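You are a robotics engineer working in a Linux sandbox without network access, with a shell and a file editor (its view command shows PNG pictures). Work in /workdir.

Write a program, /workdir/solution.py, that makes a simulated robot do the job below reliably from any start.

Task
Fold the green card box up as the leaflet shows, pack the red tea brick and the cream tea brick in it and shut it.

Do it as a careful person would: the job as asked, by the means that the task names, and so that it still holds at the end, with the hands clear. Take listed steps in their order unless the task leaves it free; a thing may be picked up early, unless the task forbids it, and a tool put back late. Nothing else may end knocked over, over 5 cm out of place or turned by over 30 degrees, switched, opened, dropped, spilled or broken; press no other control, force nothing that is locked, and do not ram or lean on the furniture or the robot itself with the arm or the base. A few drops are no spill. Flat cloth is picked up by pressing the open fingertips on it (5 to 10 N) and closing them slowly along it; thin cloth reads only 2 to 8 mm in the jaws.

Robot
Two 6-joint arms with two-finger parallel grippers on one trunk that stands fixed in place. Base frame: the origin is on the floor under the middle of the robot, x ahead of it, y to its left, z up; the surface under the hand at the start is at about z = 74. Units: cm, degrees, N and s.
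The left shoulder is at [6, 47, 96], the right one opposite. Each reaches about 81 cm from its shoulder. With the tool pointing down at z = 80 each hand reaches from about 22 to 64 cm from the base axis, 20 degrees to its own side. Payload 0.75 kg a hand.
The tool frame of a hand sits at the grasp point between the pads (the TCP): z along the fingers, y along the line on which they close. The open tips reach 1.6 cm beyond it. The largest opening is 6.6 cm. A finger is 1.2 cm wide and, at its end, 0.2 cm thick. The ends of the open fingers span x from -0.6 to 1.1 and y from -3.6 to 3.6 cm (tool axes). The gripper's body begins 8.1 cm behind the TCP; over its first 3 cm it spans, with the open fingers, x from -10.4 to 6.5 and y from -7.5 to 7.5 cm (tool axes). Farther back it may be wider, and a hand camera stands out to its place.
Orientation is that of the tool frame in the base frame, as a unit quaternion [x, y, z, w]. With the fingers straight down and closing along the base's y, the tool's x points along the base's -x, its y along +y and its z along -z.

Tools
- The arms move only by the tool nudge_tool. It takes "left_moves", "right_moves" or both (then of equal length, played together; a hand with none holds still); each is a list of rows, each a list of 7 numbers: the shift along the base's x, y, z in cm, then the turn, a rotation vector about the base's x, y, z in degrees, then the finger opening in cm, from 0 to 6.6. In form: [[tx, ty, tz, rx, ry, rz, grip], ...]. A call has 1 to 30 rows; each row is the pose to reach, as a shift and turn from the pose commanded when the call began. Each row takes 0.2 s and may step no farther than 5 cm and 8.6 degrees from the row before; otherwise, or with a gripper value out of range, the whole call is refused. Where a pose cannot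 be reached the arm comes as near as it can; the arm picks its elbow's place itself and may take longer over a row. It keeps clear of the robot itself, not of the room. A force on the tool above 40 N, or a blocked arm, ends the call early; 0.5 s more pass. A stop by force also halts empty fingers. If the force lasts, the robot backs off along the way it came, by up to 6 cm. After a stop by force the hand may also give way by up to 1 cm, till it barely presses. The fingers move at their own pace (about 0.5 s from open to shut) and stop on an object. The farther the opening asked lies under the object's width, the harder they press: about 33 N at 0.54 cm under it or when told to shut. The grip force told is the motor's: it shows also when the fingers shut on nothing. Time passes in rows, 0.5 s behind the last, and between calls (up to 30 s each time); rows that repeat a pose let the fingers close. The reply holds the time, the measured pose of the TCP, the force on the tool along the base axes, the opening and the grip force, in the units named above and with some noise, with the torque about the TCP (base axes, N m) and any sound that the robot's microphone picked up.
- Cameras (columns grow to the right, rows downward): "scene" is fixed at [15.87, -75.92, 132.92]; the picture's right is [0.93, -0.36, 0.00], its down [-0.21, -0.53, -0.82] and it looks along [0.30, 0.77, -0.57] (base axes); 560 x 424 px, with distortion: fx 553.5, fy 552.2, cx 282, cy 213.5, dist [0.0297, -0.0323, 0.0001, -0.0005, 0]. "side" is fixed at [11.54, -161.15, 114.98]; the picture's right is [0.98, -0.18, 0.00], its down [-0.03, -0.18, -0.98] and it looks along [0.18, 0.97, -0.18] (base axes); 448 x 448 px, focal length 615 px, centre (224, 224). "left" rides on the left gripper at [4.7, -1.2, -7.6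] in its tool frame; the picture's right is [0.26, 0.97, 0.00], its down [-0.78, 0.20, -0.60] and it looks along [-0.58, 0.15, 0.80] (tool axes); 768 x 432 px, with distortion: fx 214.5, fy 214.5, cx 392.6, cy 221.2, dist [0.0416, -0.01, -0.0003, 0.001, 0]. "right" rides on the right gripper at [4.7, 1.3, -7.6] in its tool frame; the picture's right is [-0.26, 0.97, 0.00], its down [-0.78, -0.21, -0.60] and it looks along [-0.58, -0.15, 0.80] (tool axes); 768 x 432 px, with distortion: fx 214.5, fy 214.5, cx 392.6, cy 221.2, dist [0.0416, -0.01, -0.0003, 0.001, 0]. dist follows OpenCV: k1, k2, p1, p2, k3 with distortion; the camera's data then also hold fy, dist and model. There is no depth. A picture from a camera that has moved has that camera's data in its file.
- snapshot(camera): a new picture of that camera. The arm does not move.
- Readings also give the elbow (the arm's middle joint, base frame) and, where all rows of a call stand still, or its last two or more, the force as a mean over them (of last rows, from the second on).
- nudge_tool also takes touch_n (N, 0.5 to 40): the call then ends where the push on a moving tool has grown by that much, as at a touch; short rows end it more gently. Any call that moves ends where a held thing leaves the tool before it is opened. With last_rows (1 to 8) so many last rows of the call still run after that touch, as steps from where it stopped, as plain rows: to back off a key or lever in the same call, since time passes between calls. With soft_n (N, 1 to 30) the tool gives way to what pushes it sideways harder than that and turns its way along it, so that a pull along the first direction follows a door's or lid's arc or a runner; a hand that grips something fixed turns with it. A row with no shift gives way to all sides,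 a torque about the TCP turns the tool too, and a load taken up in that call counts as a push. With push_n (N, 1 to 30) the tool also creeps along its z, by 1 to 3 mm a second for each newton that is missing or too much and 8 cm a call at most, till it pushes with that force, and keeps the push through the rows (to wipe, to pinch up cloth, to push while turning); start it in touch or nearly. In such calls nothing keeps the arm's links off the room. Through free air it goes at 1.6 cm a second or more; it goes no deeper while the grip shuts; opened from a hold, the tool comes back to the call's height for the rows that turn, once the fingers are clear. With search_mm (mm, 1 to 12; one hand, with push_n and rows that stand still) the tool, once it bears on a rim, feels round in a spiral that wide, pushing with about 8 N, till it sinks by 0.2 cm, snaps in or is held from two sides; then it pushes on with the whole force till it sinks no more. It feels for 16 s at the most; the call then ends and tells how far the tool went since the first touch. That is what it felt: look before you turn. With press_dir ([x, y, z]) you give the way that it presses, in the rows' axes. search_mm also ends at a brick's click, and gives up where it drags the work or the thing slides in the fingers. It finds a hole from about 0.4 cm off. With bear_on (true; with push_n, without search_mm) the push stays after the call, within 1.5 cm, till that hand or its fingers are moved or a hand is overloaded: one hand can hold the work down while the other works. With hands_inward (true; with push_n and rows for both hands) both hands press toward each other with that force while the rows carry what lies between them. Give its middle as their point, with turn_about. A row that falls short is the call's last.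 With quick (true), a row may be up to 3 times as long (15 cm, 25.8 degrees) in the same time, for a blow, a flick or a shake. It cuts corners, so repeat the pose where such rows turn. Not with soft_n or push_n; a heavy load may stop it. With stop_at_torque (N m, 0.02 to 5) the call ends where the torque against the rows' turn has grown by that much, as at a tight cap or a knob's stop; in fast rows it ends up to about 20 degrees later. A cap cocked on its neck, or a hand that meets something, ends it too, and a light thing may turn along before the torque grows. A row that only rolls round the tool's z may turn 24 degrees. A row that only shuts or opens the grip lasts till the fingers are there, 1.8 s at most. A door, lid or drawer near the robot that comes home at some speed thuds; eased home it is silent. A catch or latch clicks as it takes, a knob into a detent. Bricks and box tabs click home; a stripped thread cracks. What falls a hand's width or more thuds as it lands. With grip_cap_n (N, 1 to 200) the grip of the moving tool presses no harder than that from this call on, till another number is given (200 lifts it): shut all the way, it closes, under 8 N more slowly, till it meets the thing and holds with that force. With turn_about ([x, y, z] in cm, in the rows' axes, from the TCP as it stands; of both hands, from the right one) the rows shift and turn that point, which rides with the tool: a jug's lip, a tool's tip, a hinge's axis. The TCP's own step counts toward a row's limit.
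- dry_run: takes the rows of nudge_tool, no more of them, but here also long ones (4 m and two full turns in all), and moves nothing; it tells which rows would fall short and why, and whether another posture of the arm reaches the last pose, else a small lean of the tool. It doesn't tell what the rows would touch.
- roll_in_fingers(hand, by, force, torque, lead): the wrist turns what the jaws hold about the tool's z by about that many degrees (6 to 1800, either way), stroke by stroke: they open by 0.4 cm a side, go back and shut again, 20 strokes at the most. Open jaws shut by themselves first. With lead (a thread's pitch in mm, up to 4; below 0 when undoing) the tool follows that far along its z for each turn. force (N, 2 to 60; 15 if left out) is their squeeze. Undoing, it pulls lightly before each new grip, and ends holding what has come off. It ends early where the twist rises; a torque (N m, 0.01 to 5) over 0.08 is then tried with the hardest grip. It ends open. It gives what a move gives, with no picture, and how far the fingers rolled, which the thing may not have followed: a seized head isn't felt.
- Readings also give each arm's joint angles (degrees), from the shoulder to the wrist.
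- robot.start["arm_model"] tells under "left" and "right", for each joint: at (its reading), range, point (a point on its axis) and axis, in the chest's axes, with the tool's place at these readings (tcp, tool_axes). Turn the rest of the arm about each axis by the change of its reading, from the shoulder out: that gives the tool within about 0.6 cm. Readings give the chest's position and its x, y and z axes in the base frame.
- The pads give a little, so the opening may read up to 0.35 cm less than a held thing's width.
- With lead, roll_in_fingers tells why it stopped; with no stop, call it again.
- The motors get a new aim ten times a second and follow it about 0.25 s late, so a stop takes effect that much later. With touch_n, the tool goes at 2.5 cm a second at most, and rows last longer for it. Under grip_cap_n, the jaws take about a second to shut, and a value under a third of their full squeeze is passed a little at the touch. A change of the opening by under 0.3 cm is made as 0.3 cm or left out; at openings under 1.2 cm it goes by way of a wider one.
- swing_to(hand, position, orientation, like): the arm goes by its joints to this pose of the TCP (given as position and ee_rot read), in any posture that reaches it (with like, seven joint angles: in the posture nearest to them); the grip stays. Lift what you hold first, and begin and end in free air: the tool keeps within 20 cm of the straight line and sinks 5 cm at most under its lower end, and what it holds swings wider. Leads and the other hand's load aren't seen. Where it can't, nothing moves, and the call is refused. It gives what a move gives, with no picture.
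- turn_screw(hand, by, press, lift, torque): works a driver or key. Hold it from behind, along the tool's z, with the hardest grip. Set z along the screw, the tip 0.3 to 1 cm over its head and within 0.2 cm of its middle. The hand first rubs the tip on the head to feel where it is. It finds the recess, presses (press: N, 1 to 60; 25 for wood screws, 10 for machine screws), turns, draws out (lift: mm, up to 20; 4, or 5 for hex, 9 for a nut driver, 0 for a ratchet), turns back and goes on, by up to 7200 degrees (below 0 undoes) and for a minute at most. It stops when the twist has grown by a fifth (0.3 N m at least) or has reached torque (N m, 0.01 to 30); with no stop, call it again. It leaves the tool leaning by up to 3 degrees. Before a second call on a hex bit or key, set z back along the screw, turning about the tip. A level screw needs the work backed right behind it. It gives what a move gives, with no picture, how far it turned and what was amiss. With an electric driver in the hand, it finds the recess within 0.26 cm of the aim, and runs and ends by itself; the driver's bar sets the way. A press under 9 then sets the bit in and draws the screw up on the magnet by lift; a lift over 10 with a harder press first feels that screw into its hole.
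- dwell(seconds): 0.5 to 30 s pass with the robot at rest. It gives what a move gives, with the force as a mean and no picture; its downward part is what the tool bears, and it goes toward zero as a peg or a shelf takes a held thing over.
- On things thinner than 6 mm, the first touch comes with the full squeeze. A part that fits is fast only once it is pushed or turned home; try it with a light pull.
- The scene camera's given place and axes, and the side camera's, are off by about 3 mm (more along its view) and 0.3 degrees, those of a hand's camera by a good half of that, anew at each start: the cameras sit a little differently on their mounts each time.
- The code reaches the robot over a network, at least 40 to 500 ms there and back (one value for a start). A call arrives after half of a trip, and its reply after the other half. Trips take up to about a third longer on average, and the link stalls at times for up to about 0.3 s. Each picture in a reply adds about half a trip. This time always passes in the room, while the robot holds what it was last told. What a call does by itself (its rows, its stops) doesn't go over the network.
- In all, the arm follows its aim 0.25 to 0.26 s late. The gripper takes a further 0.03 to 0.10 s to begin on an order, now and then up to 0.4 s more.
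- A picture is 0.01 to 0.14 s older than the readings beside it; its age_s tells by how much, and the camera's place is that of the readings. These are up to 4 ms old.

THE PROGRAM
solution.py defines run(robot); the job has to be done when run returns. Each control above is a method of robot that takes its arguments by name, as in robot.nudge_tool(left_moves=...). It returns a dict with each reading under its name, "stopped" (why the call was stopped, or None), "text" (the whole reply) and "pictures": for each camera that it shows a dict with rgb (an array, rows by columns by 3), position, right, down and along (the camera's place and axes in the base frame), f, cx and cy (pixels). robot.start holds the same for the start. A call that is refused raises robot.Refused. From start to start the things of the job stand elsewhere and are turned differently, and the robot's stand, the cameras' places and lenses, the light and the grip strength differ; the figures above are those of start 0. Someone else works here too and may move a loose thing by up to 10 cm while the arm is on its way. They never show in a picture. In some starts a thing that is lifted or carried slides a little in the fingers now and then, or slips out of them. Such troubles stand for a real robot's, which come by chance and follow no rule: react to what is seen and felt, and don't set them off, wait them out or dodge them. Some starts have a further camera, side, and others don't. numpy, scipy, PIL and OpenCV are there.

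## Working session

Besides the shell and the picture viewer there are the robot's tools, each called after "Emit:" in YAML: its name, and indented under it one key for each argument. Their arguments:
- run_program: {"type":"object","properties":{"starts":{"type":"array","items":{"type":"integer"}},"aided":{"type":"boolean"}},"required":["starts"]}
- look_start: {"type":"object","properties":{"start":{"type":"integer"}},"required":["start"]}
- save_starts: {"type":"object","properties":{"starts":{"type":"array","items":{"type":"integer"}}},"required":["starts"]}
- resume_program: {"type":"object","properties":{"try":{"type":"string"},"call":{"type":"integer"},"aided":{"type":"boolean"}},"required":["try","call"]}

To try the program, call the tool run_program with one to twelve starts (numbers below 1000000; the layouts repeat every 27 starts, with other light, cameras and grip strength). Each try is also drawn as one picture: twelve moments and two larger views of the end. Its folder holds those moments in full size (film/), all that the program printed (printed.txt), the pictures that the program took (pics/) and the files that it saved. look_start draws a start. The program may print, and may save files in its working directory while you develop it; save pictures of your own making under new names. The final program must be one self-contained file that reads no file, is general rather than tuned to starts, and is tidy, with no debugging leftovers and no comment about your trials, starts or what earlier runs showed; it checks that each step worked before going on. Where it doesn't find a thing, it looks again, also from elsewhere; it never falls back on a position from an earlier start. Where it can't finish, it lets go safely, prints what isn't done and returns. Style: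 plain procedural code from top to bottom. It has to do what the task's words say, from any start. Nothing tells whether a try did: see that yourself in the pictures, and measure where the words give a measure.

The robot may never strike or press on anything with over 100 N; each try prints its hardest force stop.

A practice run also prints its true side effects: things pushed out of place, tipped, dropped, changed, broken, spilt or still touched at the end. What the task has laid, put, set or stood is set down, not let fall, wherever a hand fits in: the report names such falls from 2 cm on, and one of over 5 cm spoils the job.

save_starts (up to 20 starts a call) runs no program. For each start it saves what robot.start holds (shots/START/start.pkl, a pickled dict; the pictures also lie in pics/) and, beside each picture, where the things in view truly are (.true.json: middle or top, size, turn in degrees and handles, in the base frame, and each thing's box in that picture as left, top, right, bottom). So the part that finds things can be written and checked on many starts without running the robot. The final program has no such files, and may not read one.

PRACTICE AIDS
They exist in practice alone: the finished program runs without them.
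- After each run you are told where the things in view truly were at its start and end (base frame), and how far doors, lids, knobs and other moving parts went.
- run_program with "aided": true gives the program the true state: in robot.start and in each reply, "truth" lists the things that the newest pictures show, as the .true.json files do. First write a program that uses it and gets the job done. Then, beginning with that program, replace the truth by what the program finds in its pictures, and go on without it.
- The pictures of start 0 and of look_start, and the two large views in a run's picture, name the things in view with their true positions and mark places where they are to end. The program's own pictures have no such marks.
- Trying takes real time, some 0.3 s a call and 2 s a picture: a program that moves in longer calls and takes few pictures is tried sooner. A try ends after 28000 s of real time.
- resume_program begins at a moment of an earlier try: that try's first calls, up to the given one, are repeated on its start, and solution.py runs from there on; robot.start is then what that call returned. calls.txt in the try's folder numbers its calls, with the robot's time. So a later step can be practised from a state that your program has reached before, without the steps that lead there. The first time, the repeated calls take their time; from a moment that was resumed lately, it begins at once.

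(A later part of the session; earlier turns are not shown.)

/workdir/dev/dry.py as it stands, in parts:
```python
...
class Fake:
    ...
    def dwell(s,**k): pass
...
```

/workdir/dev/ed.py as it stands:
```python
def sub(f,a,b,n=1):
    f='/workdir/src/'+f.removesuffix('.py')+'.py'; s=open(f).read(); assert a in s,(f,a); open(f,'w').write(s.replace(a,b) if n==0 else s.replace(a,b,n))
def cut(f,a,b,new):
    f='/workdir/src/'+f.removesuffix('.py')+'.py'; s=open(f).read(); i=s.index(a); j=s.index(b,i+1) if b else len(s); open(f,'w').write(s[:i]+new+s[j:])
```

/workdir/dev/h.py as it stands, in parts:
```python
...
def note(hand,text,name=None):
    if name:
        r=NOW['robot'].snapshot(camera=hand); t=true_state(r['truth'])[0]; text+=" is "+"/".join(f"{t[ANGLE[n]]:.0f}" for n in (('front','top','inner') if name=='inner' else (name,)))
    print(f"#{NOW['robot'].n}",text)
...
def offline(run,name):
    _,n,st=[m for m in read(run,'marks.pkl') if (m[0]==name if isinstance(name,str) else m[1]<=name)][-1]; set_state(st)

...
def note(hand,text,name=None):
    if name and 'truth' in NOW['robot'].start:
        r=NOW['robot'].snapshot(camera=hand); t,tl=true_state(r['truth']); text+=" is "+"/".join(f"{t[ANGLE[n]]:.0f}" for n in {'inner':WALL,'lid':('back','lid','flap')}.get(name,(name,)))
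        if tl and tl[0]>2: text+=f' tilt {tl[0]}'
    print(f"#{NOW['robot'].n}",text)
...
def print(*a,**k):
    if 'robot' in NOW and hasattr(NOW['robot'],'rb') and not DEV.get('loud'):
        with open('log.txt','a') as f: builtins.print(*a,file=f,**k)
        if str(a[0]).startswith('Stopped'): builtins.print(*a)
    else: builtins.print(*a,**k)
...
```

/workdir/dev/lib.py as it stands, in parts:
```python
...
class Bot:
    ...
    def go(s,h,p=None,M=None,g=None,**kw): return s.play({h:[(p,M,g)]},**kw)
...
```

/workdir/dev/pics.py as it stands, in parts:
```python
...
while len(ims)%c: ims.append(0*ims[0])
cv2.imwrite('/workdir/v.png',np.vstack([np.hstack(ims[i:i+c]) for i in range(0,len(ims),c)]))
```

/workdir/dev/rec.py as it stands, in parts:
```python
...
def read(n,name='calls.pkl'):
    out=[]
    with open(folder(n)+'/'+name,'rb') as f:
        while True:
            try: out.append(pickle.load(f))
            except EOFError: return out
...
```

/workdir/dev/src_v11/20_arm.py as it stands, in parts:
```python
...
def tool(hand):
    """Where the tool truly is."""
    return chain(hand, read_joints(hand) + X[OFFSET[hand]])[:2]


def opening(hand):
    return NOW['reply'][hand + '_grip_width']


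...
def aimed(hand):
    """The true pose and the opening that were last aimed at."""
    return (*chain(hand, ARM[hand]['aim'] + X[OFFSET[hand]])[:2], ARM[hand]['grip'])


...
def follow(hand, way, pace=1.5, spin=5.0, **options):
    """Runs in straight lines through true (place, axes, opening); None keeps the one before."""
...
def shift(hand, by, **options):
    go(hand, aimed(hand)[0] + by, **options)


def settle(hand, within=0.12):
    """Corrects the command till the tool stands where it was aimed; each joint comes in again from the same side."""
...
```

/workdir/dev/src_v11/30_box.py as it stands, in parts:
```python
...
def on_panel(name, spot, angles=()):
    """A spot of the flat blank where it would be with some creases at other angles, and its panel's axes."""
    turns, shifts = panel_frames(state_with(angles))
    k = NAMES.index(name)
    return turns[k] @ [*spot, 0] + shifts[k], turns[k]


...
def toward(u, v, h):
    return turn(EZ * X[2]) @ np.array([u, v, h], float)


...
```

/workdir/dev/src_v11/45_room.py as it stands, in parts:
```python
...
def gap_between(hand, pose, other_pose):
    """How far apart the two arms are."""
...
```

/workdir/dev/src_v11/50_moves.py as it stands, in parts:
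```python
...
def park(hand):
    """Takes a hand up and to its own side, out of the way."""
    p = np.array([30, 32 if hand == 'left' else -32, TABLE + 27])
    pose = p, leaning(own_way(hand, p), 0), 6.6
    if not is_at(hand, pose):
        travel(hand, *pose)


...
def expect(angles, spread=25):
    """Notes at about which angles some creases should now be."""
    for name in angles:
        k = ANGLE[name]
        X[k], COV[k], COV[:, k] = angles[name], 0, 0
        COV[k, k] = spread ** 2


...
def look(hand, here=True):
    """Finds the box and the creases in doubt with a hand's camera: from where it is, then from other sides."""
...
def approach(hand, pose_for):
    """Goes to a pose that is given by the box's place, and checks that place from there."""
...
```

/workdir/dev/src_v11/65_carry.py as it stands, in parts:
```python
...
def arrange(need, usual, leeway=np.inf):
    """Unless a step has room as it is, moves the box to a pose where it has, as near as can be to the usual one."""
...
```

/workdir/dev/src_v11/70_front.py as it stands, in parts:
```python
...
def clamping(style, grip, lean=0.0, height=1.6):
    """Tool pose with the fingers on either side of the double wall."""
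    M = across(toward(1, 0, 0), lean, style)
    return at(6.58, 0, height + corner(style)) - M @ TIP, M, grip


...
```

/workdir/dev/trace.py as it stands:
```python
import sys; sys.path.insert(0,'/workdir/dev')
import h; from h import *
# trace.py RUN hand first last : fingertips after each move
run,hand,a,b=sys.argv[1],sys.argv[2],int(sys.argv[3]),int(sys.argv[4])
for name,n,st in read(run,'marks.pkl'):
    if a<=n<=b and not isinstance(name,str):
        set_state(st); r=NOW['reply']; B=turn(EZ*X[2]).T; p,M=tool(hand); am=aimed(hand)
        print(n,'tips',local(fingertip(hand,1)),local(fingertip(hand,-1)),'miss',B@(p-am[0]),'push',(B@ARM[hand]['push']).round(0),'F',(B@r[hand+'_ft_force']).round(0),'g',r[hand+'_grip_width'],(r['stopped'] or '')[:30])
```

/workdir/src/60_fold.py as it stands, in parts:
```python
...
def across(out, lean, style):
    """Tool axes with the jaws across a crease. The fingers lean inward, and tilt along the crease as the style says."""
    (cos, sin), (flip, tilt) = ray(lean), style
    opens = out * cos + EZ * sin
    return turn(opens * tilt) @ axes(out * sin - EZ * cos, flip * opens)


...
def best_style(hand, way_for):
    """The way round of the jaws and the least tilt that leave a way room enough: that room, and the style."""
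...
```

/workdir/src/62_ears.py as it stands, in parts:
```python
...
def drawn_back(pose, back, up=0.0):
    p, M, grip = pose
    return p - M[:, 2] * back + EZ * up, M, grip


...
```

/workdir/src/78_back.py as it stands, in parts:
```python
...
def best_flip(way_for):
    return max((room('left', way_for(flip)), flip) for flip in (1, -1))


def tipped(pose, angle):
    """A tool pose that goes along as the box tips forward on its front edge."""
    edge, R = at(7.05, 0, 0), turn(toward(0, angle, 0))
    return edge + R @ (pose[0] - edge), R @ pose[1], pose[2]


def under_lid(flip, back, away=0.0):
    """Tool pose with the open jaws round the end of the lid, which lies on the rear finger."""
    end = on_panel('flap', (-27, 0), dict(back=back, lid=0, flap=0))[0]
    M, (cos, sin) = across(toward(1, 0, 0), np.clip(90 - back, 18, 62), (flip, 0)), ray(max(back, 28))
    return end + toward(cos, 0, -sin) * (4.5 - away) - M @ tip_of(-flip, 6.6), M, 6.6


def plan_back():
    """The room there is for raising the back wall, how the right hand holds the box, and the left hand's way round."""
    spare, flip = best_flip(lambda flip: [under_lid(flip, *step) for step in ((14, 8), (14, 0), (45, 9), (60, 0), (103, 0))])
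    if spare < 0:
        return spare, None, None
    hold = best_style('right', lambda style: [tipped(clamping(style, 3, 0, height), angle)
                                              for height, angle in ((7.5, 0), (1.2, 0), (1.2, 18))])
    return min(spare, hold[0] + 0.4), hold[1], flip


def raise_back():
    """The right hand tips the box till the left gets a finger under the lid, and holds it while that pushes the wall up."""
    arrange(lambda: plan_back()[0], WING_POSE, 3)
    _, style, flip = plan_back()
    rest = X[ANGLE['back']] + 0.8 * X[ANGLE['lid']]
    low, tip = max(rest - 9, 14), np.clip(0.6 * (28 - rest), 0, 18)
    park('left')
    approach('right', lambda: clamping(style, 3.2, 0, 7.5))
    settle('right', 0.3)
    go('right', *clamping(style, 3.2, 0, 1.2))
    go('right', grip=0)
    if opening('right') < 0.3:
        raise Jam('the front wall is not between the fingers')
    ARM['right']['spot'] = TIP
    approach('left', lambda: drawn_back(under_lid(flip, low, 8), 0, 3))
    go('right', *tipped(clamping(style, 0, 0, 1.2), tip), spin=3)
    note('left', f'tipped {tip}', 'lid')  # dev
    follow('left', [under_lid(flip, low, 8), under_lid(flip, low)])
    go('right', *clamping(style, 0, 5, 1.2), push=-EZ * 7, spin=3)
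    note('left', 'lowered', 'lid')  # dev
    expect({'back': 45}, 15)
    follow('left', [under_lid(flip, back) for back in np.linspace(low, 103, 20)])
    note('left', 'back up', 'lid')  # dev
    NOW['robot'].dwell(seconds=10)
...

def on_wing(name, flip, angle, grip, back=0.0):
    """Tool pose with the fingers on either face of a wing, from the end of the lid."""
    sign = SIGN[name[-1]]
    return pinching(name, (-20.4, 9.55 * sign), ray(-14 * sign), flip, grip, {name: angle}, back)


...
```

```bash
cd /workdir && cat > dev/t13.py <<'E'
import sys; sys.path.insert(0,'/workdir/dev')
import h; from h import *
C=read('95')
for n in (417,419,420,421):
    print(n,C[n][0],list(C[n][1]),len(list(C[n][1].values())[0])); print(C[n][2]['text'][:900])
E
python3 dev/t13.py; python3 dev/trace.py 95 left 412 422;  python3 dev/trace.py 95 right 410 422
```

```text
417 nudge_tool ['right_moves'] 9
time_s: 845.4
left_position: [38.19, 25.67, 79.63]
left_ee_rot: [-0.074, 0.866, -0.494, 0.01]
left_ft_force: [-1.8, 0.8, 1.4]
left_wrist_torque: [0.01, 0.05, 0.0]
left_grip_width: 6.59
left_finger_force: 0.0
left_joint angles: [7.9, 32.2, 0.0, 129.0, 92.1, 56.6, -64.3]
left_elbow: [26.81, 44.1, 118.21]
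right_position: [40.92, -4.26, 76.75]
right_ee_rot: [0.999, 0.027, -0.01, 0.042]
right_ft_force: [-2.8, -6.7, 6.7]
right_wrist_torque: [0.32, 0.12, 0.07]
right_grip_width: 0.9
right_finger_force: 21.8
right_joint angles: [51.5, 57.8, 0.0, 52.2, -2.3, 74.4, -130.8]
right_elbow: [23.79, -24.6, 106.89]
right joints allow a turn about the tool's z of: [300.0, -40.0]
chest position: [-0.02, -0.01, 96.01]
chest axes: [[1.0, 0.0, 0.0001], [0.0, 1.0, 0.0], [-0.0001, 0.0, 1.0]]
419 nudge_tool ['left_moves'] 24
time_s: 850.4
left_position: [40.64, 6.6, 92.16]
left_ee_rot: [-0.081, 0.984, -0.16, 0.015]
left_ft_force: [-4.1, 5.0, -0.4]
left_wrist_torque: [-0.05, -0.05, -0.01]
left_grip_width: 6.59
left_finger_force: 0.1
left_joint angles: [45.5, 27.6, 0.0, 79.3, 12.2, 58.3, 49.8]
left_elbow: [19.4, 33.31, 119.8]
left hand out of reach, approached as far as the arm can: row 21 (row 21: the arm would meet the other arm; short by 0.5 cm and 0.0 degrees)
right_position: [40.92, -4.26, 76.75]
right_ee_rot: [0.999, 0.027, -0.009, 0.043]
right_ft_force: [-2.1, -5.3, 5.5]
right_wrist_torque: [0.27, 0.04, 0.02]
right_grip_width: 0.9
right_finger_force: 22.4
right_joint angles: [51.6, 57.9, 0.0, 52.1, -2.5, 74.5, -130.7]
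right_elbow: [23.79, -24.6, 106.89]
left joints allow a turn about the tool's z of: [200.0, -120.0]
chest position: [-0.02, -0.01, 96.01]
chest axes: [[1.0, 0.0, 0.0001], [0.0, 1.0, 0.0], 
420 nudge_tool ['right_moves', 'grip_cap_n'] 2
time_s: 851.8
left_position: [40.65, 6.59, 92.17]
left_ee_rot: [-0.081, 0.984, -0.16, 0.015]
left_ft_force: [-3.4, 3.9, -0.2]
left_wrist_torque: [0.0, -0.01, -0.09]
left_grip_width: 6.59
left_finger_force: 0.0
left_joint angles: [45.5, 27.6, 0.0, 79.3, 12.2, 58.3, 49.8]
left_elbow: [19.4, 33.31, 119.8]
right_position: [40.69, -4.49, 76.05]
right_ee_rot: [0.998, 0.027, -0.015, 0.05]
right_ft_force: [-4.1, -6.8, 1.7]
right_wrist_torque: [0.1, -0.03, -0.02]
right_grip_width: 2.11
right_finger_force: 0.1
right_joint angles: [51.6, 58.7, 0.0, 52.1, -2.5, 74.8, -130.7]
right_elbow: [23.81, -24.49, 106.49]
right hand out of reach, approached as far as the arm can: row 1 (row 1: the arm would meet the other arm; short by 2.8 cm and 3.0 degrees)
right joints allow a turn about the tool's z of: [70.0, -40.0]
chest position: [-0.01, -0.01, 96.01]
chest axes: [[1.0, 0.0, 0.0], [0.0, 1.0, 0.0], [0.0,
421 nudge_tool ['left_moves'] 16
time_s: 855.6
left_position: [30.2, 31.11, 100.58]
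left_ee_rot: [0.251, 0.968, -0.003, 0.017]
left_ft_force: [3.0, -1.5, 0.8]
left_wrist_torque: [-0.04, 0.01, 0.08]
left_grip_width: 6.59
left_finger_force: 0.0
left_joint angles: [33.4, -13.3, 0.0, 114.9, -0.3, 76.5, 4.3]
left_elbow: [5.1, 47.6, 126.6]
right_position: [40.61, -4.38, 76.04]
right_ee_rot: [0.998, 0.029, -0.015, 0.05]
right_ft_force: [-4.1, -4.9, 2.2]
right_wrist_torque: [0.0, -0.06, 0.01]
right_grip_width: 2.11
right_finger_force: 0.1
right_joint angles: [51.8, 58.7, 0.0, 51.9, -2.5, 74.8, -130.7]
right_elbow: [23.79, -24.38, 106.52]
left joints allow a turn about the tool's z of: [170.0, -170.0]
chest position: [-0.01, -0.01, 96.01]
chest axes: [[1.0, 0.0, 0.0], [0.0, 1.0, 0.0], [0.0, 0.0, 1.0]]
412 tips [-29.43  -0.21   9.22] [-26.28  -0.17  15.01] miss [ 0.09 -0.18 -0.43] push [0. 0. 0.] F [ 0. -0.  2.] g 6.59 
414 tips [-29.25  -0.44   9.18] [-26.09  -0.4   14.97] miss [ 0.08 -0.21 -0.46] push [0. 0. 0.] F [1. 0. 2.] g 6.59 
416 tips [-22.53  -0.03   2.59] [-19.38   0.05   8.37] miss [-0.07  0.01 -0.31] push [0. 0. 0.] F [-1. -3.  3.] g 6.59 
417 tips [-22.52   0.01   2.57] [-19.36   0.08   8.35] miss [-0.05  0.05 -0.33] push [0. 0. 0.] F [-1. -2.  1.] g 6.59 
419 tips [-6.61  0.15 15.5 ] [-0.32  0.2  17.45] miss [0. 0. 0.] push [0. 0. 0.] F [-5. -4. -0.] g 6.59 
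420 tips [-6.6   0.16 15.51] [-0.31  0.21 17.46] miss [0.01 0.01 0.01] push [0. 0. 0.] F [-4. -3. -0.] g 6.59 
421 tips [-32.17  -5.78  24.94] [-26.97  -9.83  24.94] miss [ 0.46 -0.32 -0.32] push [0. 0. 0.] F [2. 3. 1.] g 6.59 
422 tips [-32.28  -5.81  24.88] [-27.09  -9.86  24.87] miss [ 0.35 -0.35 -0.38] push [0. 0. 0.] F [2. 2. 0.] g 6.59 
410 tips [ 8.29 -0.08  1.12] [ 4.96 -0.09  1.1 ] miss [ 0.03 -0.08 -0.09] push [0. 0. 0.] F [-0.  0.  1.] g 3.33 
411 tips [ 7.04 -0.06  1.05] [ 6.18 -0.07  1.04] miss [ 0.02 -0.06 -0.15] push [0. 0. 0.] F [-2.  2.  4.] g 0.86 
412 tips [ 7.04 -0.06  1.05] [ 6.18 -0.07  1.04] miss [ 0.02 -0.06 -0.15] push [0. 0. 0.] F [-2.  1.  5.] g 0.86 
414 tips [ 7.41 -0.16  0.99] [ 6.59 -0.16  1.23] miss [ 0.04 -0.16 -0.17] push [0. 0. 0.] F [-5.  5. -3.] g 0.86 
416 tips [ 7.44 -0.17  1.02] [ 6.61 -0.18  1.26] miss [ 0.07 -0.17 -0.14] push [0. 0. 0.] F [-4.  4. -3.] g 0.86 
417 tips [7.61 0.1  1.06] [6.71 0.11 0.97] miss [ 0.57  0.11 -0.19] push [ 0.  0. -7.] F [ 6. -3.  7.] g 0.9 
419 tips [7.61 0.1  1.06] [6.71 0.11 0.97] miss [ 0.57  0.11 -0.18] push [ 0.  0. -7.] F [ 5. -3.  6.] g 0.9 
420 tips [ 8.44 -0.17  0.42] [ 6.34 -0.15  0.2 ] miss [0. 0. 0.] push [0. 0. 0.] F [ 6. -5.  2.] g 2.11 
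421 tips [ 8.32 -0.24  0.41] [ 6.22 -0.22  0.19] miss [-0.12 -0.07 -0.01] push [0. 0. 0.] F [ 4. -5.  2.] g 2.11 
422 tips [ 30.76 -16.03  24.79] [ 36.48 -13.16  24.73] miss [-0.36 -0.49 -0.5 ] push [0. 0. 0.] F [-1.  3.  1.] g 6.4 
```

View /workdir/runs/095_start185/film.png

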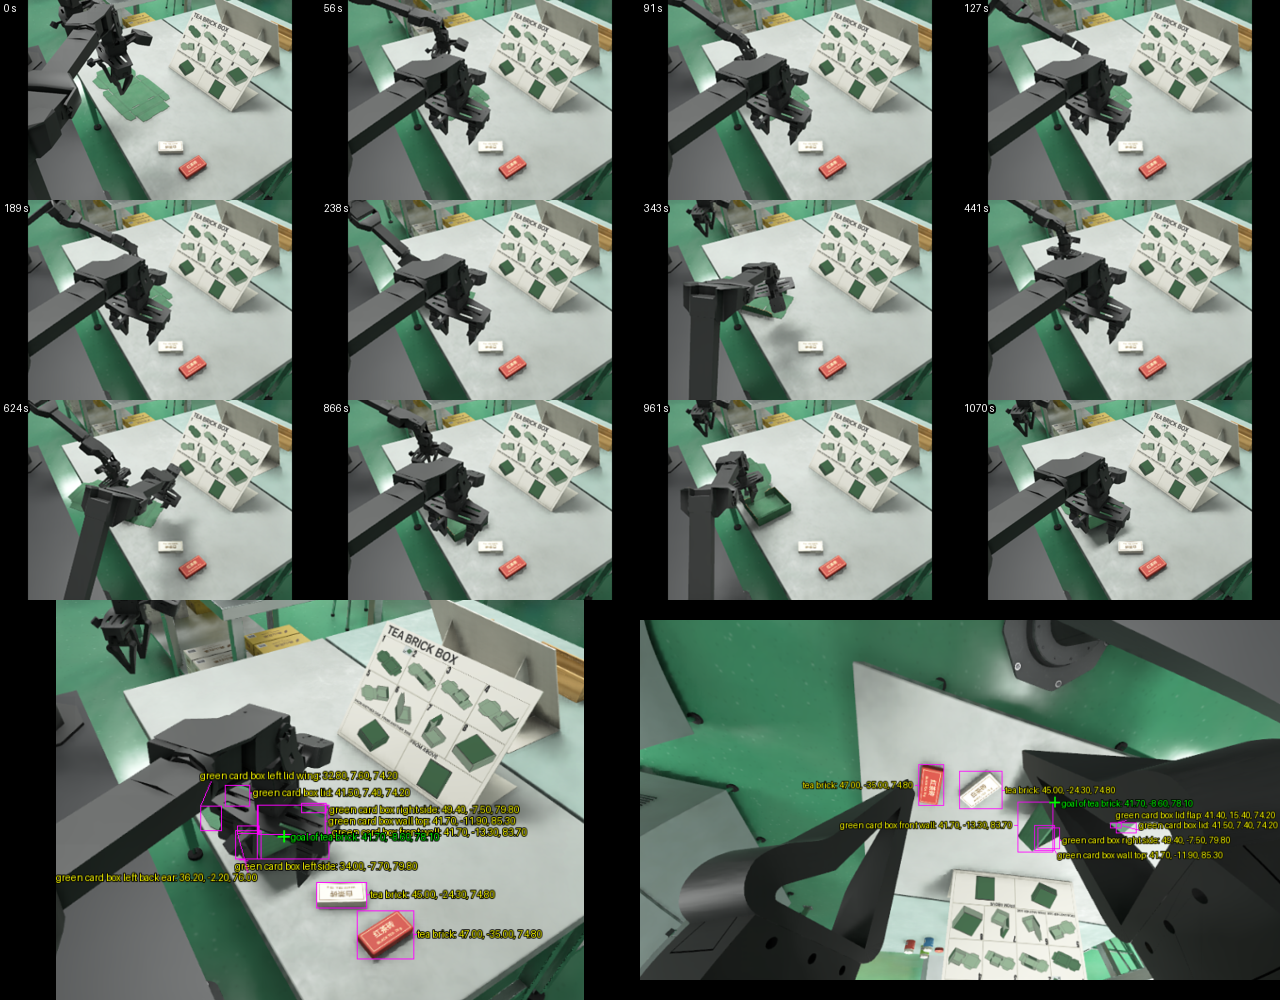

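```bash
cd /workdir && cat > dev/t14.py <<'E'
import sys; sys.path.insert(0,'/workdir/dev')
from ed import *
cut('78_back',"def under_lid","def on_wing",'''def under_lid(flip, back, away=0.0):
    """Tool pose with the shut fingers under the end of the lid."""
    end = on_panel('flap', (-27, 0), dict(back=back, lid=0, flap=0))[0]
    M, (cos, sin) = across(toward(1, 0, 0), np.interp(back, (55, 100), (55, 38)), (flip, 0)), ray(max(back, 55))
    return end + toward(cos, 0, -sin) * 3.6 - toward(sin, 0, cos) * 0.4 - toward(away, 0, 0) - M @ TIP, M, 0.0


def plan_back():
    """The room there is for raising the back wall, how the right hand holds the box, and the left hand's way round."""
    spare, flip = best_flip(lambda flip: [under_lid(flip, *step) for step in ((18, 5), (18, 0), (45, 4), (70, 0), (101, 0))])
    if spare < 0:
        return spare, None, None
    hold = best_style('right', lambda style: [tipped(clamping(style, 3, 0, height), angle)
                                              for height, angle in ((7.5, 0), (1.2, 0), (1.2, 14))])
    return min(spare, hold[0] + 0.4), hold[1], flip


def raise_back():
    """The right hand tips the box till the left gets under the lid, and holds it while that pushes the back wall up."""
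    arrange(lambda: plan_back()[0], WING_POSE, 3)
    _, style, flip = plan_back()
    rest = X[ANGLE['back']] + 0.8 * X[ANGLE['lid']]
    low, tip = max(rest - 4, 18), np.clip(0.6 * (24 - rest), 0, 14)
    park('left')
    approach('right', lambda: clamping(style, 3.2, 0, 7.5))
    settle('right', 0.3)
    go('right', *clamping(style, 3.2, 0, 1.2))
    go('right', grip=0)
    if opening('right') < 0.3:
        raise Jam('the front wall is not between the fingers')
    ARM['right']['spot'] = TIP
    approach('left', lambda: drawn_back(under_lid(flip, low, 5), 0, 6))
    go('right', *tipped(clamping(style, 0, 0, 1.2), tip), spin=3)
    note('left', f'tipped {tip}', 'lid')  # dev
    follow('left', [under_lid(flip, low, 5), under_lid(flip, low)])
    go('right', *clamping(style, 0, 3, 1.2), push=-EZ * 7, spin=3)
    X[:2] += (tool('right')[0] - aimed('right')[0])[:2]
    note('left', 'lowered', 'lid')  # dev
    expect({'back': 45}, 15)
    follow('left', [under_lid(flip, back) for back in np.linspace(low, 101, 20)])
    note('left', 'back up', 'lid')  # dev
    NOW['robot'].dwell(seconds=10)
    follow('left', [under_lid(flip, back) for back in np.linspace(101, 45, 12)] + [under_lid(flip, 45, 5)])
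    shift('left', EZ * 8)
    go('right', grip=3.2, push=(0, 0, 0))
    go('right', *clamping(style, 3.2, 0, 7.5))
    look('left')


''')
E
python3 dev/t14.py; cat > dev/t13.py <<'E'
import sys; sys.path.insert(0,'/workdir/dev')
import h; from h import *
for s in (185,196,201,206):
    offline(f'94_{s}','fold the wings and the flap')
    for pose in (WING_POSE,(40,3,-85),(44,5,-80)):
        X[:3]=pose; p=plan_back(); print(s,pose,p, p[1] and gap_between('left',under_lid(p[2],101),clamping(p[1],0,3,1.2)))
E
python3 dev/t13.py
```

```text
185 (41, 3, -85) (np.float64(1.868215454482521), (1, 0), -1) 3.857131077177551
185 (40, 3, -85) (np.float64(1.868215454482521), (1, 0), -1) 3.857131077177551
185 (44, 5, -80) (1.7000000000000002, (1, 10), -1) 3.613338425484662
196 (41, 3, -85) (np.float64(1.868215454482521), (1, 0), -1) 3.857131077177551
196 (40, 3, -85) (np.float64(1.868215454482521), (1, 0), -1) 3.857131077177551
196 (44, 5, -80) (1.7000000000000002, (1, 10), -1) 3.613338425484662
201 (41, 3, -85) (np.float64(1.868215454482521), (1, 0), -1) 3.857131077177551
201 (40, 3, -85) (np.float64(1.868215454482521), (1, 0), -1) 3.857131077177551
201 (44, 5, -80) (np.float64(1.4942244200326917), (1, 10), -1) 3.613338425484662
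206 (41, 3, -85) (np.float64(-2.0668320622207403), None, None) None
206 (40, 3, -85) (np.float64(-1.421085071847628), None, None) None
206 (44, 5, -80) (np.float64(-2.9290548183915828), None, None) None
```

Emit:
resume_program:
  try: "094_start185"
  call: 396
  aided: true

```text
start 185: the program ran to its end; ended at 1342 s after 212 calls; force stops 0; side effects: none; picture: runs/096_start185/film.png
truly, at the start (base frame, cm): green card box middle [47.3, 8.8, 74.1], turned 8.0 degrees; tea brick middle [47.0, -35.0, 74.8], turned 3.0 degrees; green card box inside top [47.3, 9.0, 74.3], turned 8.0 degrees; tea brick middle [45.0, -24.3, 74.8], turned 150.0 degrees; green card box left side middle [37.7, 7.4, 74.1], turned to 0.0 degrees (shut 90.0, open 0.0); green card box left front ear middle [39.0, -1.6, 74.1], turned to -0.0 degrees (shut 90.0, open 0.0); green card box left back ear middle [36.4, 16.2, 74.1], turned to 0.0 degrees (shut 90.0, open 0.0); green card box inner wall middle [49.3, -4.8, 74.1], turned to 0.0 degrees (shut 90.0, open 0.0); green card box left lid wing middle [36.1, 25.0, 74.1], turned to 0.0 degrees (shut 90.0, open 0.0); green card box wall top middle [48.9, -2.4, 74.1], turned to -0.0 degrees (shut 90.0, open 0.0); green card box front wall middle [48.6, -0.1, 74.1], turned to -0.0 degrees (shut 90.0, open 0.0); green card box back wall middle [46.0, 17.7, 74.1], turned to -0.0 degrees (shut 90.0, open 0.0); green card box lid middle [44.8, 26.0, 74.1], turned to 0.0 degrees (shut 90.0, open 0.0); green card box right side middle [56.9, 10.2, 74.1], turned to 0.0 degrees (shut 90.0, open 0.0); green card box right front ear middle [58.2, 1.2, 74.1], turned to -0.0 degrees (shut 90.0, open 0.0); green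 card box right back ear middle [55.6, 19.0, 74.1], turned to 0.0 degrees (shut 90.0, open 0.0)
truly, at the end (base frame, cm): green card box middle [40.2, 3.0, 74.1], turned 4.0 degrees; tea brick middle [47.0, -35.0, 74.8], turned 3.0 degrees; green card box inside top [40.2, 3.2, 74.3], turned 4.0 degrees; tea brick middle [45.0, -24.3, 74.8], turned 150.0 degrees; green card box lid flap middle [38.9, 22.1, 86.7], turned to 64.6 degrees (shut 90.0, open 0.0); green card box left lid wing middle [32.2, 16.6, 82.2], turned to 92.6 degrees (shut 90.0, open 0.0); green card box lid middle [39.2, 17.9, 80.9], turned to 7.6 degrees (shut 90.0, open 0.0); green card box right lid wing middle [46.5, 17.6, 82.2], turned to 90.1 degrees (shut 90.0, open 0.0); green card box left back ear middle [34.4, 9.3, 76.2], turned to 87.3 degrees (shut 90.0, open 0.0); green card box back wall middle [39.7, 11.6, 75.3], turned to 35.2 degrees (shut 90.0, open 0.0); green card box right back ear middle [45.1, 10.0, 76.2], turned to 87.3 degrees (shut 90.0, open 0.0); green card box left side middle [32.6, 2.5, 76.2], turned to 88.5 degrees (shut 90.0, open 0.0); green card box wall top middle [40.7, -3.6, 78.3], turned to 80.7 degrees (shut 90.0, open 0.0); green card box front wall middle [40.7, -3.9, 76.2], turned to 89.3 degrees (shut 90.0, open 0.0); green card box inner wall middle [40.7, -3.2, 76.3], turned to 98.2 degrees (shut 90.0, open 0.0); green card box right side middle [47.9, 3.5, 76.2], turned to 88.5 degrees (shut 90.0, open 0.0)
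truly, parts that move: green card box left side turns from 90 (shut) to 0 (open) degrees: 0 at the start, 0 to 88.6 on the way, 88.5 at the end; green card box left front ear turns from 90 (shut) to 0 (open) degrees: -0 at the start, -0 to 89.5 on the way, 89.5 at the end; green card box left back ear turns from 90 (shut) to 0 (open) degrees: 0 at the start, 0 to 90 on the way, 87.3 at the end; green card box inner wall turns from 90 (shut) to 0 (open) degrees: 0 at the start, 0 to 99.6 on the way, 98.2 at the end; green card box left lid wing turns from 90 (shut) to 0 (open) degrees: 0 at the start, -0.1 to 155.1 on the way, 92.6 at the end; green card box wall top turns from 90 (shut) to 0 (open) degrees: -0 at the start, -0 to 81.1 on the way, 80.7 at the end; green card box front wall turns from 90 (shut) to 0 (open) degrees: -0 at the start, -0 to 90.6 on the way, 89.3 at the end; green card box back wall turns from 90 (shut) to 0 (open) degrees: -0 at the start, -0.6 to 90.6 on the way, 35.2 at the end
== mark raise the back wall call 396
slide [ 40.39   5.45 -52.92] -> [ 40.   3. -85.] left side- (-1, 0)
#399 l 165/190 d(-0.2,0.1,0.5) at(40.5,5.5,-53) front=89 top=80[83] inner=99 s+=88 be+=87 s-=88 fe-=90 be-=87
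#406 l 151/183 at(40.1,3.1,-84)
#409 r 114/121 fe+=90
#414 l 98/113 d(-0.1,0.3,0.7)
#416 tipped 14.0 is -1/0/0 tilt 14
#419 lowered is nan/8/1
#421 back up is 90/13/1
#427 l 188/223 d(-0.1,0.1,0.7) at(40.8,2.8,-84) back=46[49] lid=3[0]
== mark fold the wings and the flap in call 427
#431 r 76/100
#435 l 109/160
#443 roll wing+ got 0.19->0.22 want 135 miss [-0.1   0.09 -0.06] is 133
#450 l 125/174 back=46 lid=0 w+=79
#455 l 123/157
#461 roll wing+ got 4.19->1.47 want 163 miss [-0.14  0.44  0.12] is 142
#468 l 162/220 d(-0.3,0.1,0.3) at(39.5,2.2,-80) back=44 w+=90
#471 r 66/82
#475 l 95/125
#480 roll wing+ got 3.9->0.99 want 163 miss [-0.06  0.17  0.04] is 90
#487 l 152/199 at(38.6,1.8,-74)
#490 r 59/67
#494 l 75/97
#501 roll wing+ got 3.9->1.15 want 163 miss [0.03 0.45 0.44] is 138
#508 l 149/190 at(37.9,1.3,-68)
slide [ 37.92   1.29 -68.  ] -> [ 40.   3. -85.] left side- (-1, 0)
#511 l 139/166
#518 l 164/186 at(39.9,3.0,-85)
#521 r 86/109
#525 l 128/206 d(-0.2,0.4,-0.2)
#531 roll wing- got 0.19->0.26 want 135 miss [-0.28 -0.5  -0.21] is 130
#538 l 116/174 d(-0.5,0.2,-0.1) back=46 flap=-5[-0] w-=78
#543 l 173/236 d(0.0,-0.4,0.4) at(40.6,2.2,-85)
#549 roll wing- got 4.16->1.09 want 163 miss [ 0.17 -0.22  0.31] is 155
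#556 l 238/310 flap=-2 w-=93
#559 r 92/115 d(-0.1,0.1,0.5) at(40.7,2.7,-88)
#563 l 116/140 d(-0.1,-0.2,0.7)
#572 roll flap got 0.19->2.34 want 114 miss [-0.16  0.29  0.23] is 55
#579 l 88/133 at(40.1,3.0,-86) lid=8[0] flap=28[44]
#584 l MISS 126/247
#586 l 133/206 unmet w+ d(-0.2,0.0,0.5)
#588 l 107/130
#598 roll flap got 0.0->2.37 want 120 miss [-0.04 -0.05  0.05] is 114
#605 l 152/196 back=35[40] flap=65
```

```bash
cd /workdir && python3 dev/trace.py 96 left 455 466; python3 dev/trace.py 96 left 563 578;  python3 dev/trace.py 96 left 589 603; cat > dev/pp.py <<'E'
import sys,glob,cv2,numpy as np,os
# pp.py RUN_START cols n n n ...
r=sys.argv[1].split('_'); d=glob.glob(f'/workdir/runs/{int(r[0]):03d}_start'+(r[1] if r[1:] else '*'))[0]; c=int(sys.argv[2]); ims=[]
for n in sys.argv[3:]:
    f=glob.glob(d+f'/pics/{int(n):03d}_*.png')[0]; im=cv2.imread(f); im=im[:,96:672] if im.shape[1]==768 else im
    im=cv2.resize(im,(1280//c,960//c),interpolation=cv2.INTER_AREA); cv2.putText(im,os.path.basename(f)[:-4],(4,14),0,0.5,(0,255,255),1); ims.append(im)
while len(ims)%c: ims.append(0*ims[0])
cv2.imwrite('/workdir/v.png',np.vstack([np.hstack(ims[i:i+c]) for i in range(0,len(ims),c)]))
E
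ls runs/096_start185/pics/*.png | xargs -n1 basename | tr '\n' ' '
```

```text
456 tips [-21.82   4.87  12.02] [-18.74   9.88  14.98] miss [-0.01  0.06 -0.11] push [0. 0. 0.] F [-0. -2.  2.] g 6.59 
457 tips [-17.02   3.97   8.18] [-13.94   9.    11.12] miss [-0.12 -0.04 -0.25] push [0. 0. 0.] F [-2. -3.  2.] g 6.59 
458 tips [-16.4    5.01   8.68] [-14.45   8.21  10.56] miss [-0.06  0.07 -0.27] push [0. 0. 0.] F [-1. -3.  2.] g 4.19 
460 tips [-16.35   5.58   9.17] [-15.31   5.79  10.19] miss [-0.14  0.44  0.12] push [0. 0. 0.] F [1. 3. 0.] g 1.47 
463 tips [-16.2    4.83   8.75] [-14.24   7.21  10.65] miss [ 0.08 -0.18 -0.26] push [0. 0. 0.] F [-0.  1.  2.] g 3.62 
464 tips [-16.94   4.09   8.03] [-13.69   8.08  11.15] miss [-0.02 -0.12 -0.37] push [0. 0. 0.] F [1. 2. 1.] g 6.02 
465 tips [-23.77   5.6   13.82] [-20.54   9.58  16.99] miss [ 0.13  0.05 -0.07] push [0. 0. 0.] F [-1. -0. -2.] g 6.02 
466 tips [-23.77   5.6   13.83] [-20.54   9.57  17.01] miss [ 0.13  0.05 -0.05] push [0. 0. 0.] F [ 1. -0. -3.] g 6.02 
564 tips [-25.63  -0.01  16.57] [-23.91  -0.01  18.29] miss [-0.12 -0.01 -0.32] push [0. 0. 0.] F [-1.  1.  2.] g 2.43 
565 tips [-25.47  -0.    16.9 ] [-23.76   0.    18.63] miss [ 0.02 -0.    0.01] push [0. 0. 0.] F [-1.  0.  2.] g 2.43 
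566 tips [-21.05   0.03  12.55] [-19.34   0.02  14.28] miss [0.04 0.03 0.03] push [0. 0. 0.] F [-1. -3.  2.] g 2.43 
567 tips [-20.2    0.08  13.39] [-20.07   0.08  13.53] miss [0.1  0.08 0.07] push [0. 0. 0.] F [-2. -4.  1.] g 0.19 
568 tips [-17.37   0.23  13.4 ] [-15.44   0.26  12.39] miss [-0.15  0.24  0.53] push [0. 0. 0.] F [-6. -5.  3.] g 2.18 
569 tips [-17.59   0.27  13.23] [-15.61   0.29  12.17] miss [-0.33  0.27  0.33] push [0. 0. 0.] F [-8. -3.  7.] g 2.24 
570 tips [-17.56   0.26  13.18] [-15.54   0.27  12.09] miss [-0.28  0.27  0.25] push [0. 0. 0.] F [-11.  -4.  10.] g 2.3 
571 tips [-17.46   0.29  13.15] [-15.39   0.3   12.05] miss [-0.16  0.29  0.23] push [0. 0. 0.] F [-11.  -3.  11.] g 2.34 
574 tips [-17.46  -0.92  13.26] [-15.94  -0.94  12.67] miss [ 1.44 -0.94 -0.82] push [0. 0. 0.] F [8. 5. 0.] g 1.63 
575 tips [-18.03  -0.96  13.38] [-15.95  -1.01  12.56] miss [ 1.15 -0.98 -0.82] push [0. 0. 0.] F [ 5.  3. -2.] g 2.24 
576 tips [-14.84  -0.65  21.68] [-12.51  -0.69  20.76] miss [ 1.03 -0.66 -0.89] push [0. 0. 0.] F [-6. -5. -1.] g 2.5 
577 tips [-14.82  -0.64  21.69] [-12.49  -0.68  20.77] miss [ 1.05 -0.65 -0.88] push [0. 0. 0.] F [-5. -4. -2.] g 2.5 
578 tips [-14.8   -0.64  21.69] [-12.47  -0.68  20.77] miss [ 1.07 -0.65 -0.88] push [0. 0. 0.] F [-5. -4. -1.] g 2.5 
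589 tips [-18.53  -0.02  22.73] [-20.99  -0.01  22.57] miss [ 0.09 -0.02 -0.01] push [0. 0. 0.] F [4. 4. 0.] g 2.46 
590 tips [-18.47   0.09  19.69] [-20.93   0.09  19.55] miss [-0.02  0.09 -0.25] push [0. 0. 0.] F [-0. -0.  1.] g 2.46 
591 tips [-18.51   0.05  20.01] [-20.97   0.04  19.84] miss [-0.08  0.04  0.06] push [0. 0. 0.] F [0. 1. 3.] g 2.46 
592 tips [-18.29   0.12  14.06] [-20.65   0.1   13.89] miss [-0.21  0.11  0.29] push [0. 0. 0.] F [-4. -1.  6.] g 2.37 
593 tips [-19.58   0.08  13.71] [-19.58   0.08  13.71] miss [-0.31  0.08  0.03] push [0. 0. 0.] F [-3.  0.  3.] g 0.0 
594 tips [-15.54   0.12  11.69] [-17.64   0.11  12.8 ] miss [-0.24  0.12  0.33] push [0. 0. 0.] F [-6. -4.  3.] g 2.37 
595 tips [-15.44   0.14  11.31] [-17.53   0.13  12.42] miss [-0.13  0.14 -0.05] push [0. 0. 0.] F [-6. -3.  1.] g 2.37 
596 tips [-15.13   0.1   11.33] [-17.23   0.1   12.43] miss [ 0.17  0.1  -0.03] push [0. 0. 0.] F [-4. -1.  3.] g 2.37 
597 tips [-15.36  -0.04  11.41] [-17.45  -0.05  12.53] miss [-0.04 -0.05  0.05] push [0. 0. 0.] F [-7. -4.  2.] g 2.37 
600 tips [-18.21  -0.29  13.55] [-18.4   -0.29  13.64] miss [ 0.05 -0.29  0.08] push [0. 0. 0.] F [4. 3. 2.] g 0.22 
601 tips [-17.11  -0.33  12.91] [-19.31  -0.31  13.94] miss [ 0.13 -0.33 -0.09] push [0. 0. 0.] F [ 4.  3. -2.] g 2.43 
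602 tips [-13.22  -0.31  21.01] [-15.43  -0.3   22.03] miss [ 0.21 -0.3  -0.14] push [0. 0. 0.] F [-5. -4. -1.] g 2.43 
603 tips [-13.21  -0.32  21.01] [-15.42  -0.3   22.02] miss [ 0.22 -0.3  -0.14] push [0. 0. 0.] F [-5. -4. -1.] g 2.43 
444_right.png 447_left.png 454_left.png 457_right.png 462_left.png 464_left.png 468_left.png 470_left.png 476_left.png 480_right.png 485_left.png 493_left.png 500_left.png 506_left.png 512_left.png 519_left.png 523_right.png 527_left.png 532_left.png 539_left.png 542_right.png 547_left.png 554_left.png 561_left.png 565_left.png 572_left.png 575_right.png 579_left.png 585_left.png 593_left.png 598_left.png 604_left.png 611_left.png 614_right.png 619_left.png 628_left.png 635_left.png 640_left.png 642_left.png 645_left.png 655_left.png 662_left.png 
```

```bash
cd /workdir && ls && ls src dev && wc -l src/*.py && cat solution.py | head -20
```

```text
a.png
b.png
c.png
dev
pics
runs
shots
solution.py
src
start0
v.png
v1.png
dev:
__pycache__
blank.npy
brick_eval.py
brick_set.py
brick_tex.py
bricks.pkl
build.py
built_v10.py
cal_11_15.pkl
cal_11_22.pkl
calib1.py
calib2.py
calib3.py
cam.py
cases.pkl
contacts.py
dry.py
ed.py
ends.py
ends2.py
exp.py
exp_lift.py
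exp_prise.py
exp_tuck.py
fric.py
fric2.py
geom.py
h.py
jtrace.py
lay.py
lib.py
lint.py
maps.py
o1.txt
o2.txt
old_60_fold.py
pics.py
poses.pkl
pp.py
prises.py
rec.py
sc.py
show.py
shuts.py
slid.py
src_v1
src_v10
src_v11
src_v2
src_v3
src_v4
src_v5
src_v6
src_v7
src_v8
src_v9
stiff.py
sub.py
t.py
t1.py
t10.py
t11.py
t12.py
t13.py
t14.py
t2.py
t3.py
t4.py
t5.py
t6.py
t7.py
t8.py
t9.py
tb.py
tf.py
tl.py
trace.py
ts.py
tt.py
tv.py
vis.py
world.py
wrap.py

src:
10_base.py
20_arm.py
30_box.py
40_see.py
42_find.py
45_room.py
50_moves.py
60_fold.py
62_ears.py
65_carry.py
70_front.py
75_bricks.py
78_back.py
80_lid.py
90_run.py
    77 src/10_base.py
   200 src/20_arm.py
   133 src/30_box.py
   319 src/40_see.py
   123 src/42_find.py
    83 src/45_room.py
   189 src/50_moves.py
   197 src/60_fold.py
   121 src/62_ears.py
   136 src/65_carry.py
   235 src/70_front.py
   250 src/75_bricks.py
   119 src/78_back.py
   164 src/80_lid.py
    20 src/90_run.py
  2366 total
import sys; sys.path.insert(0,'/workdir/dev')
import h
def run(robot):
    h.DEV.update(resume=('94_185',396), first='raise', last='wings', loud=True)
    h.run(h.Rec(robot))
```

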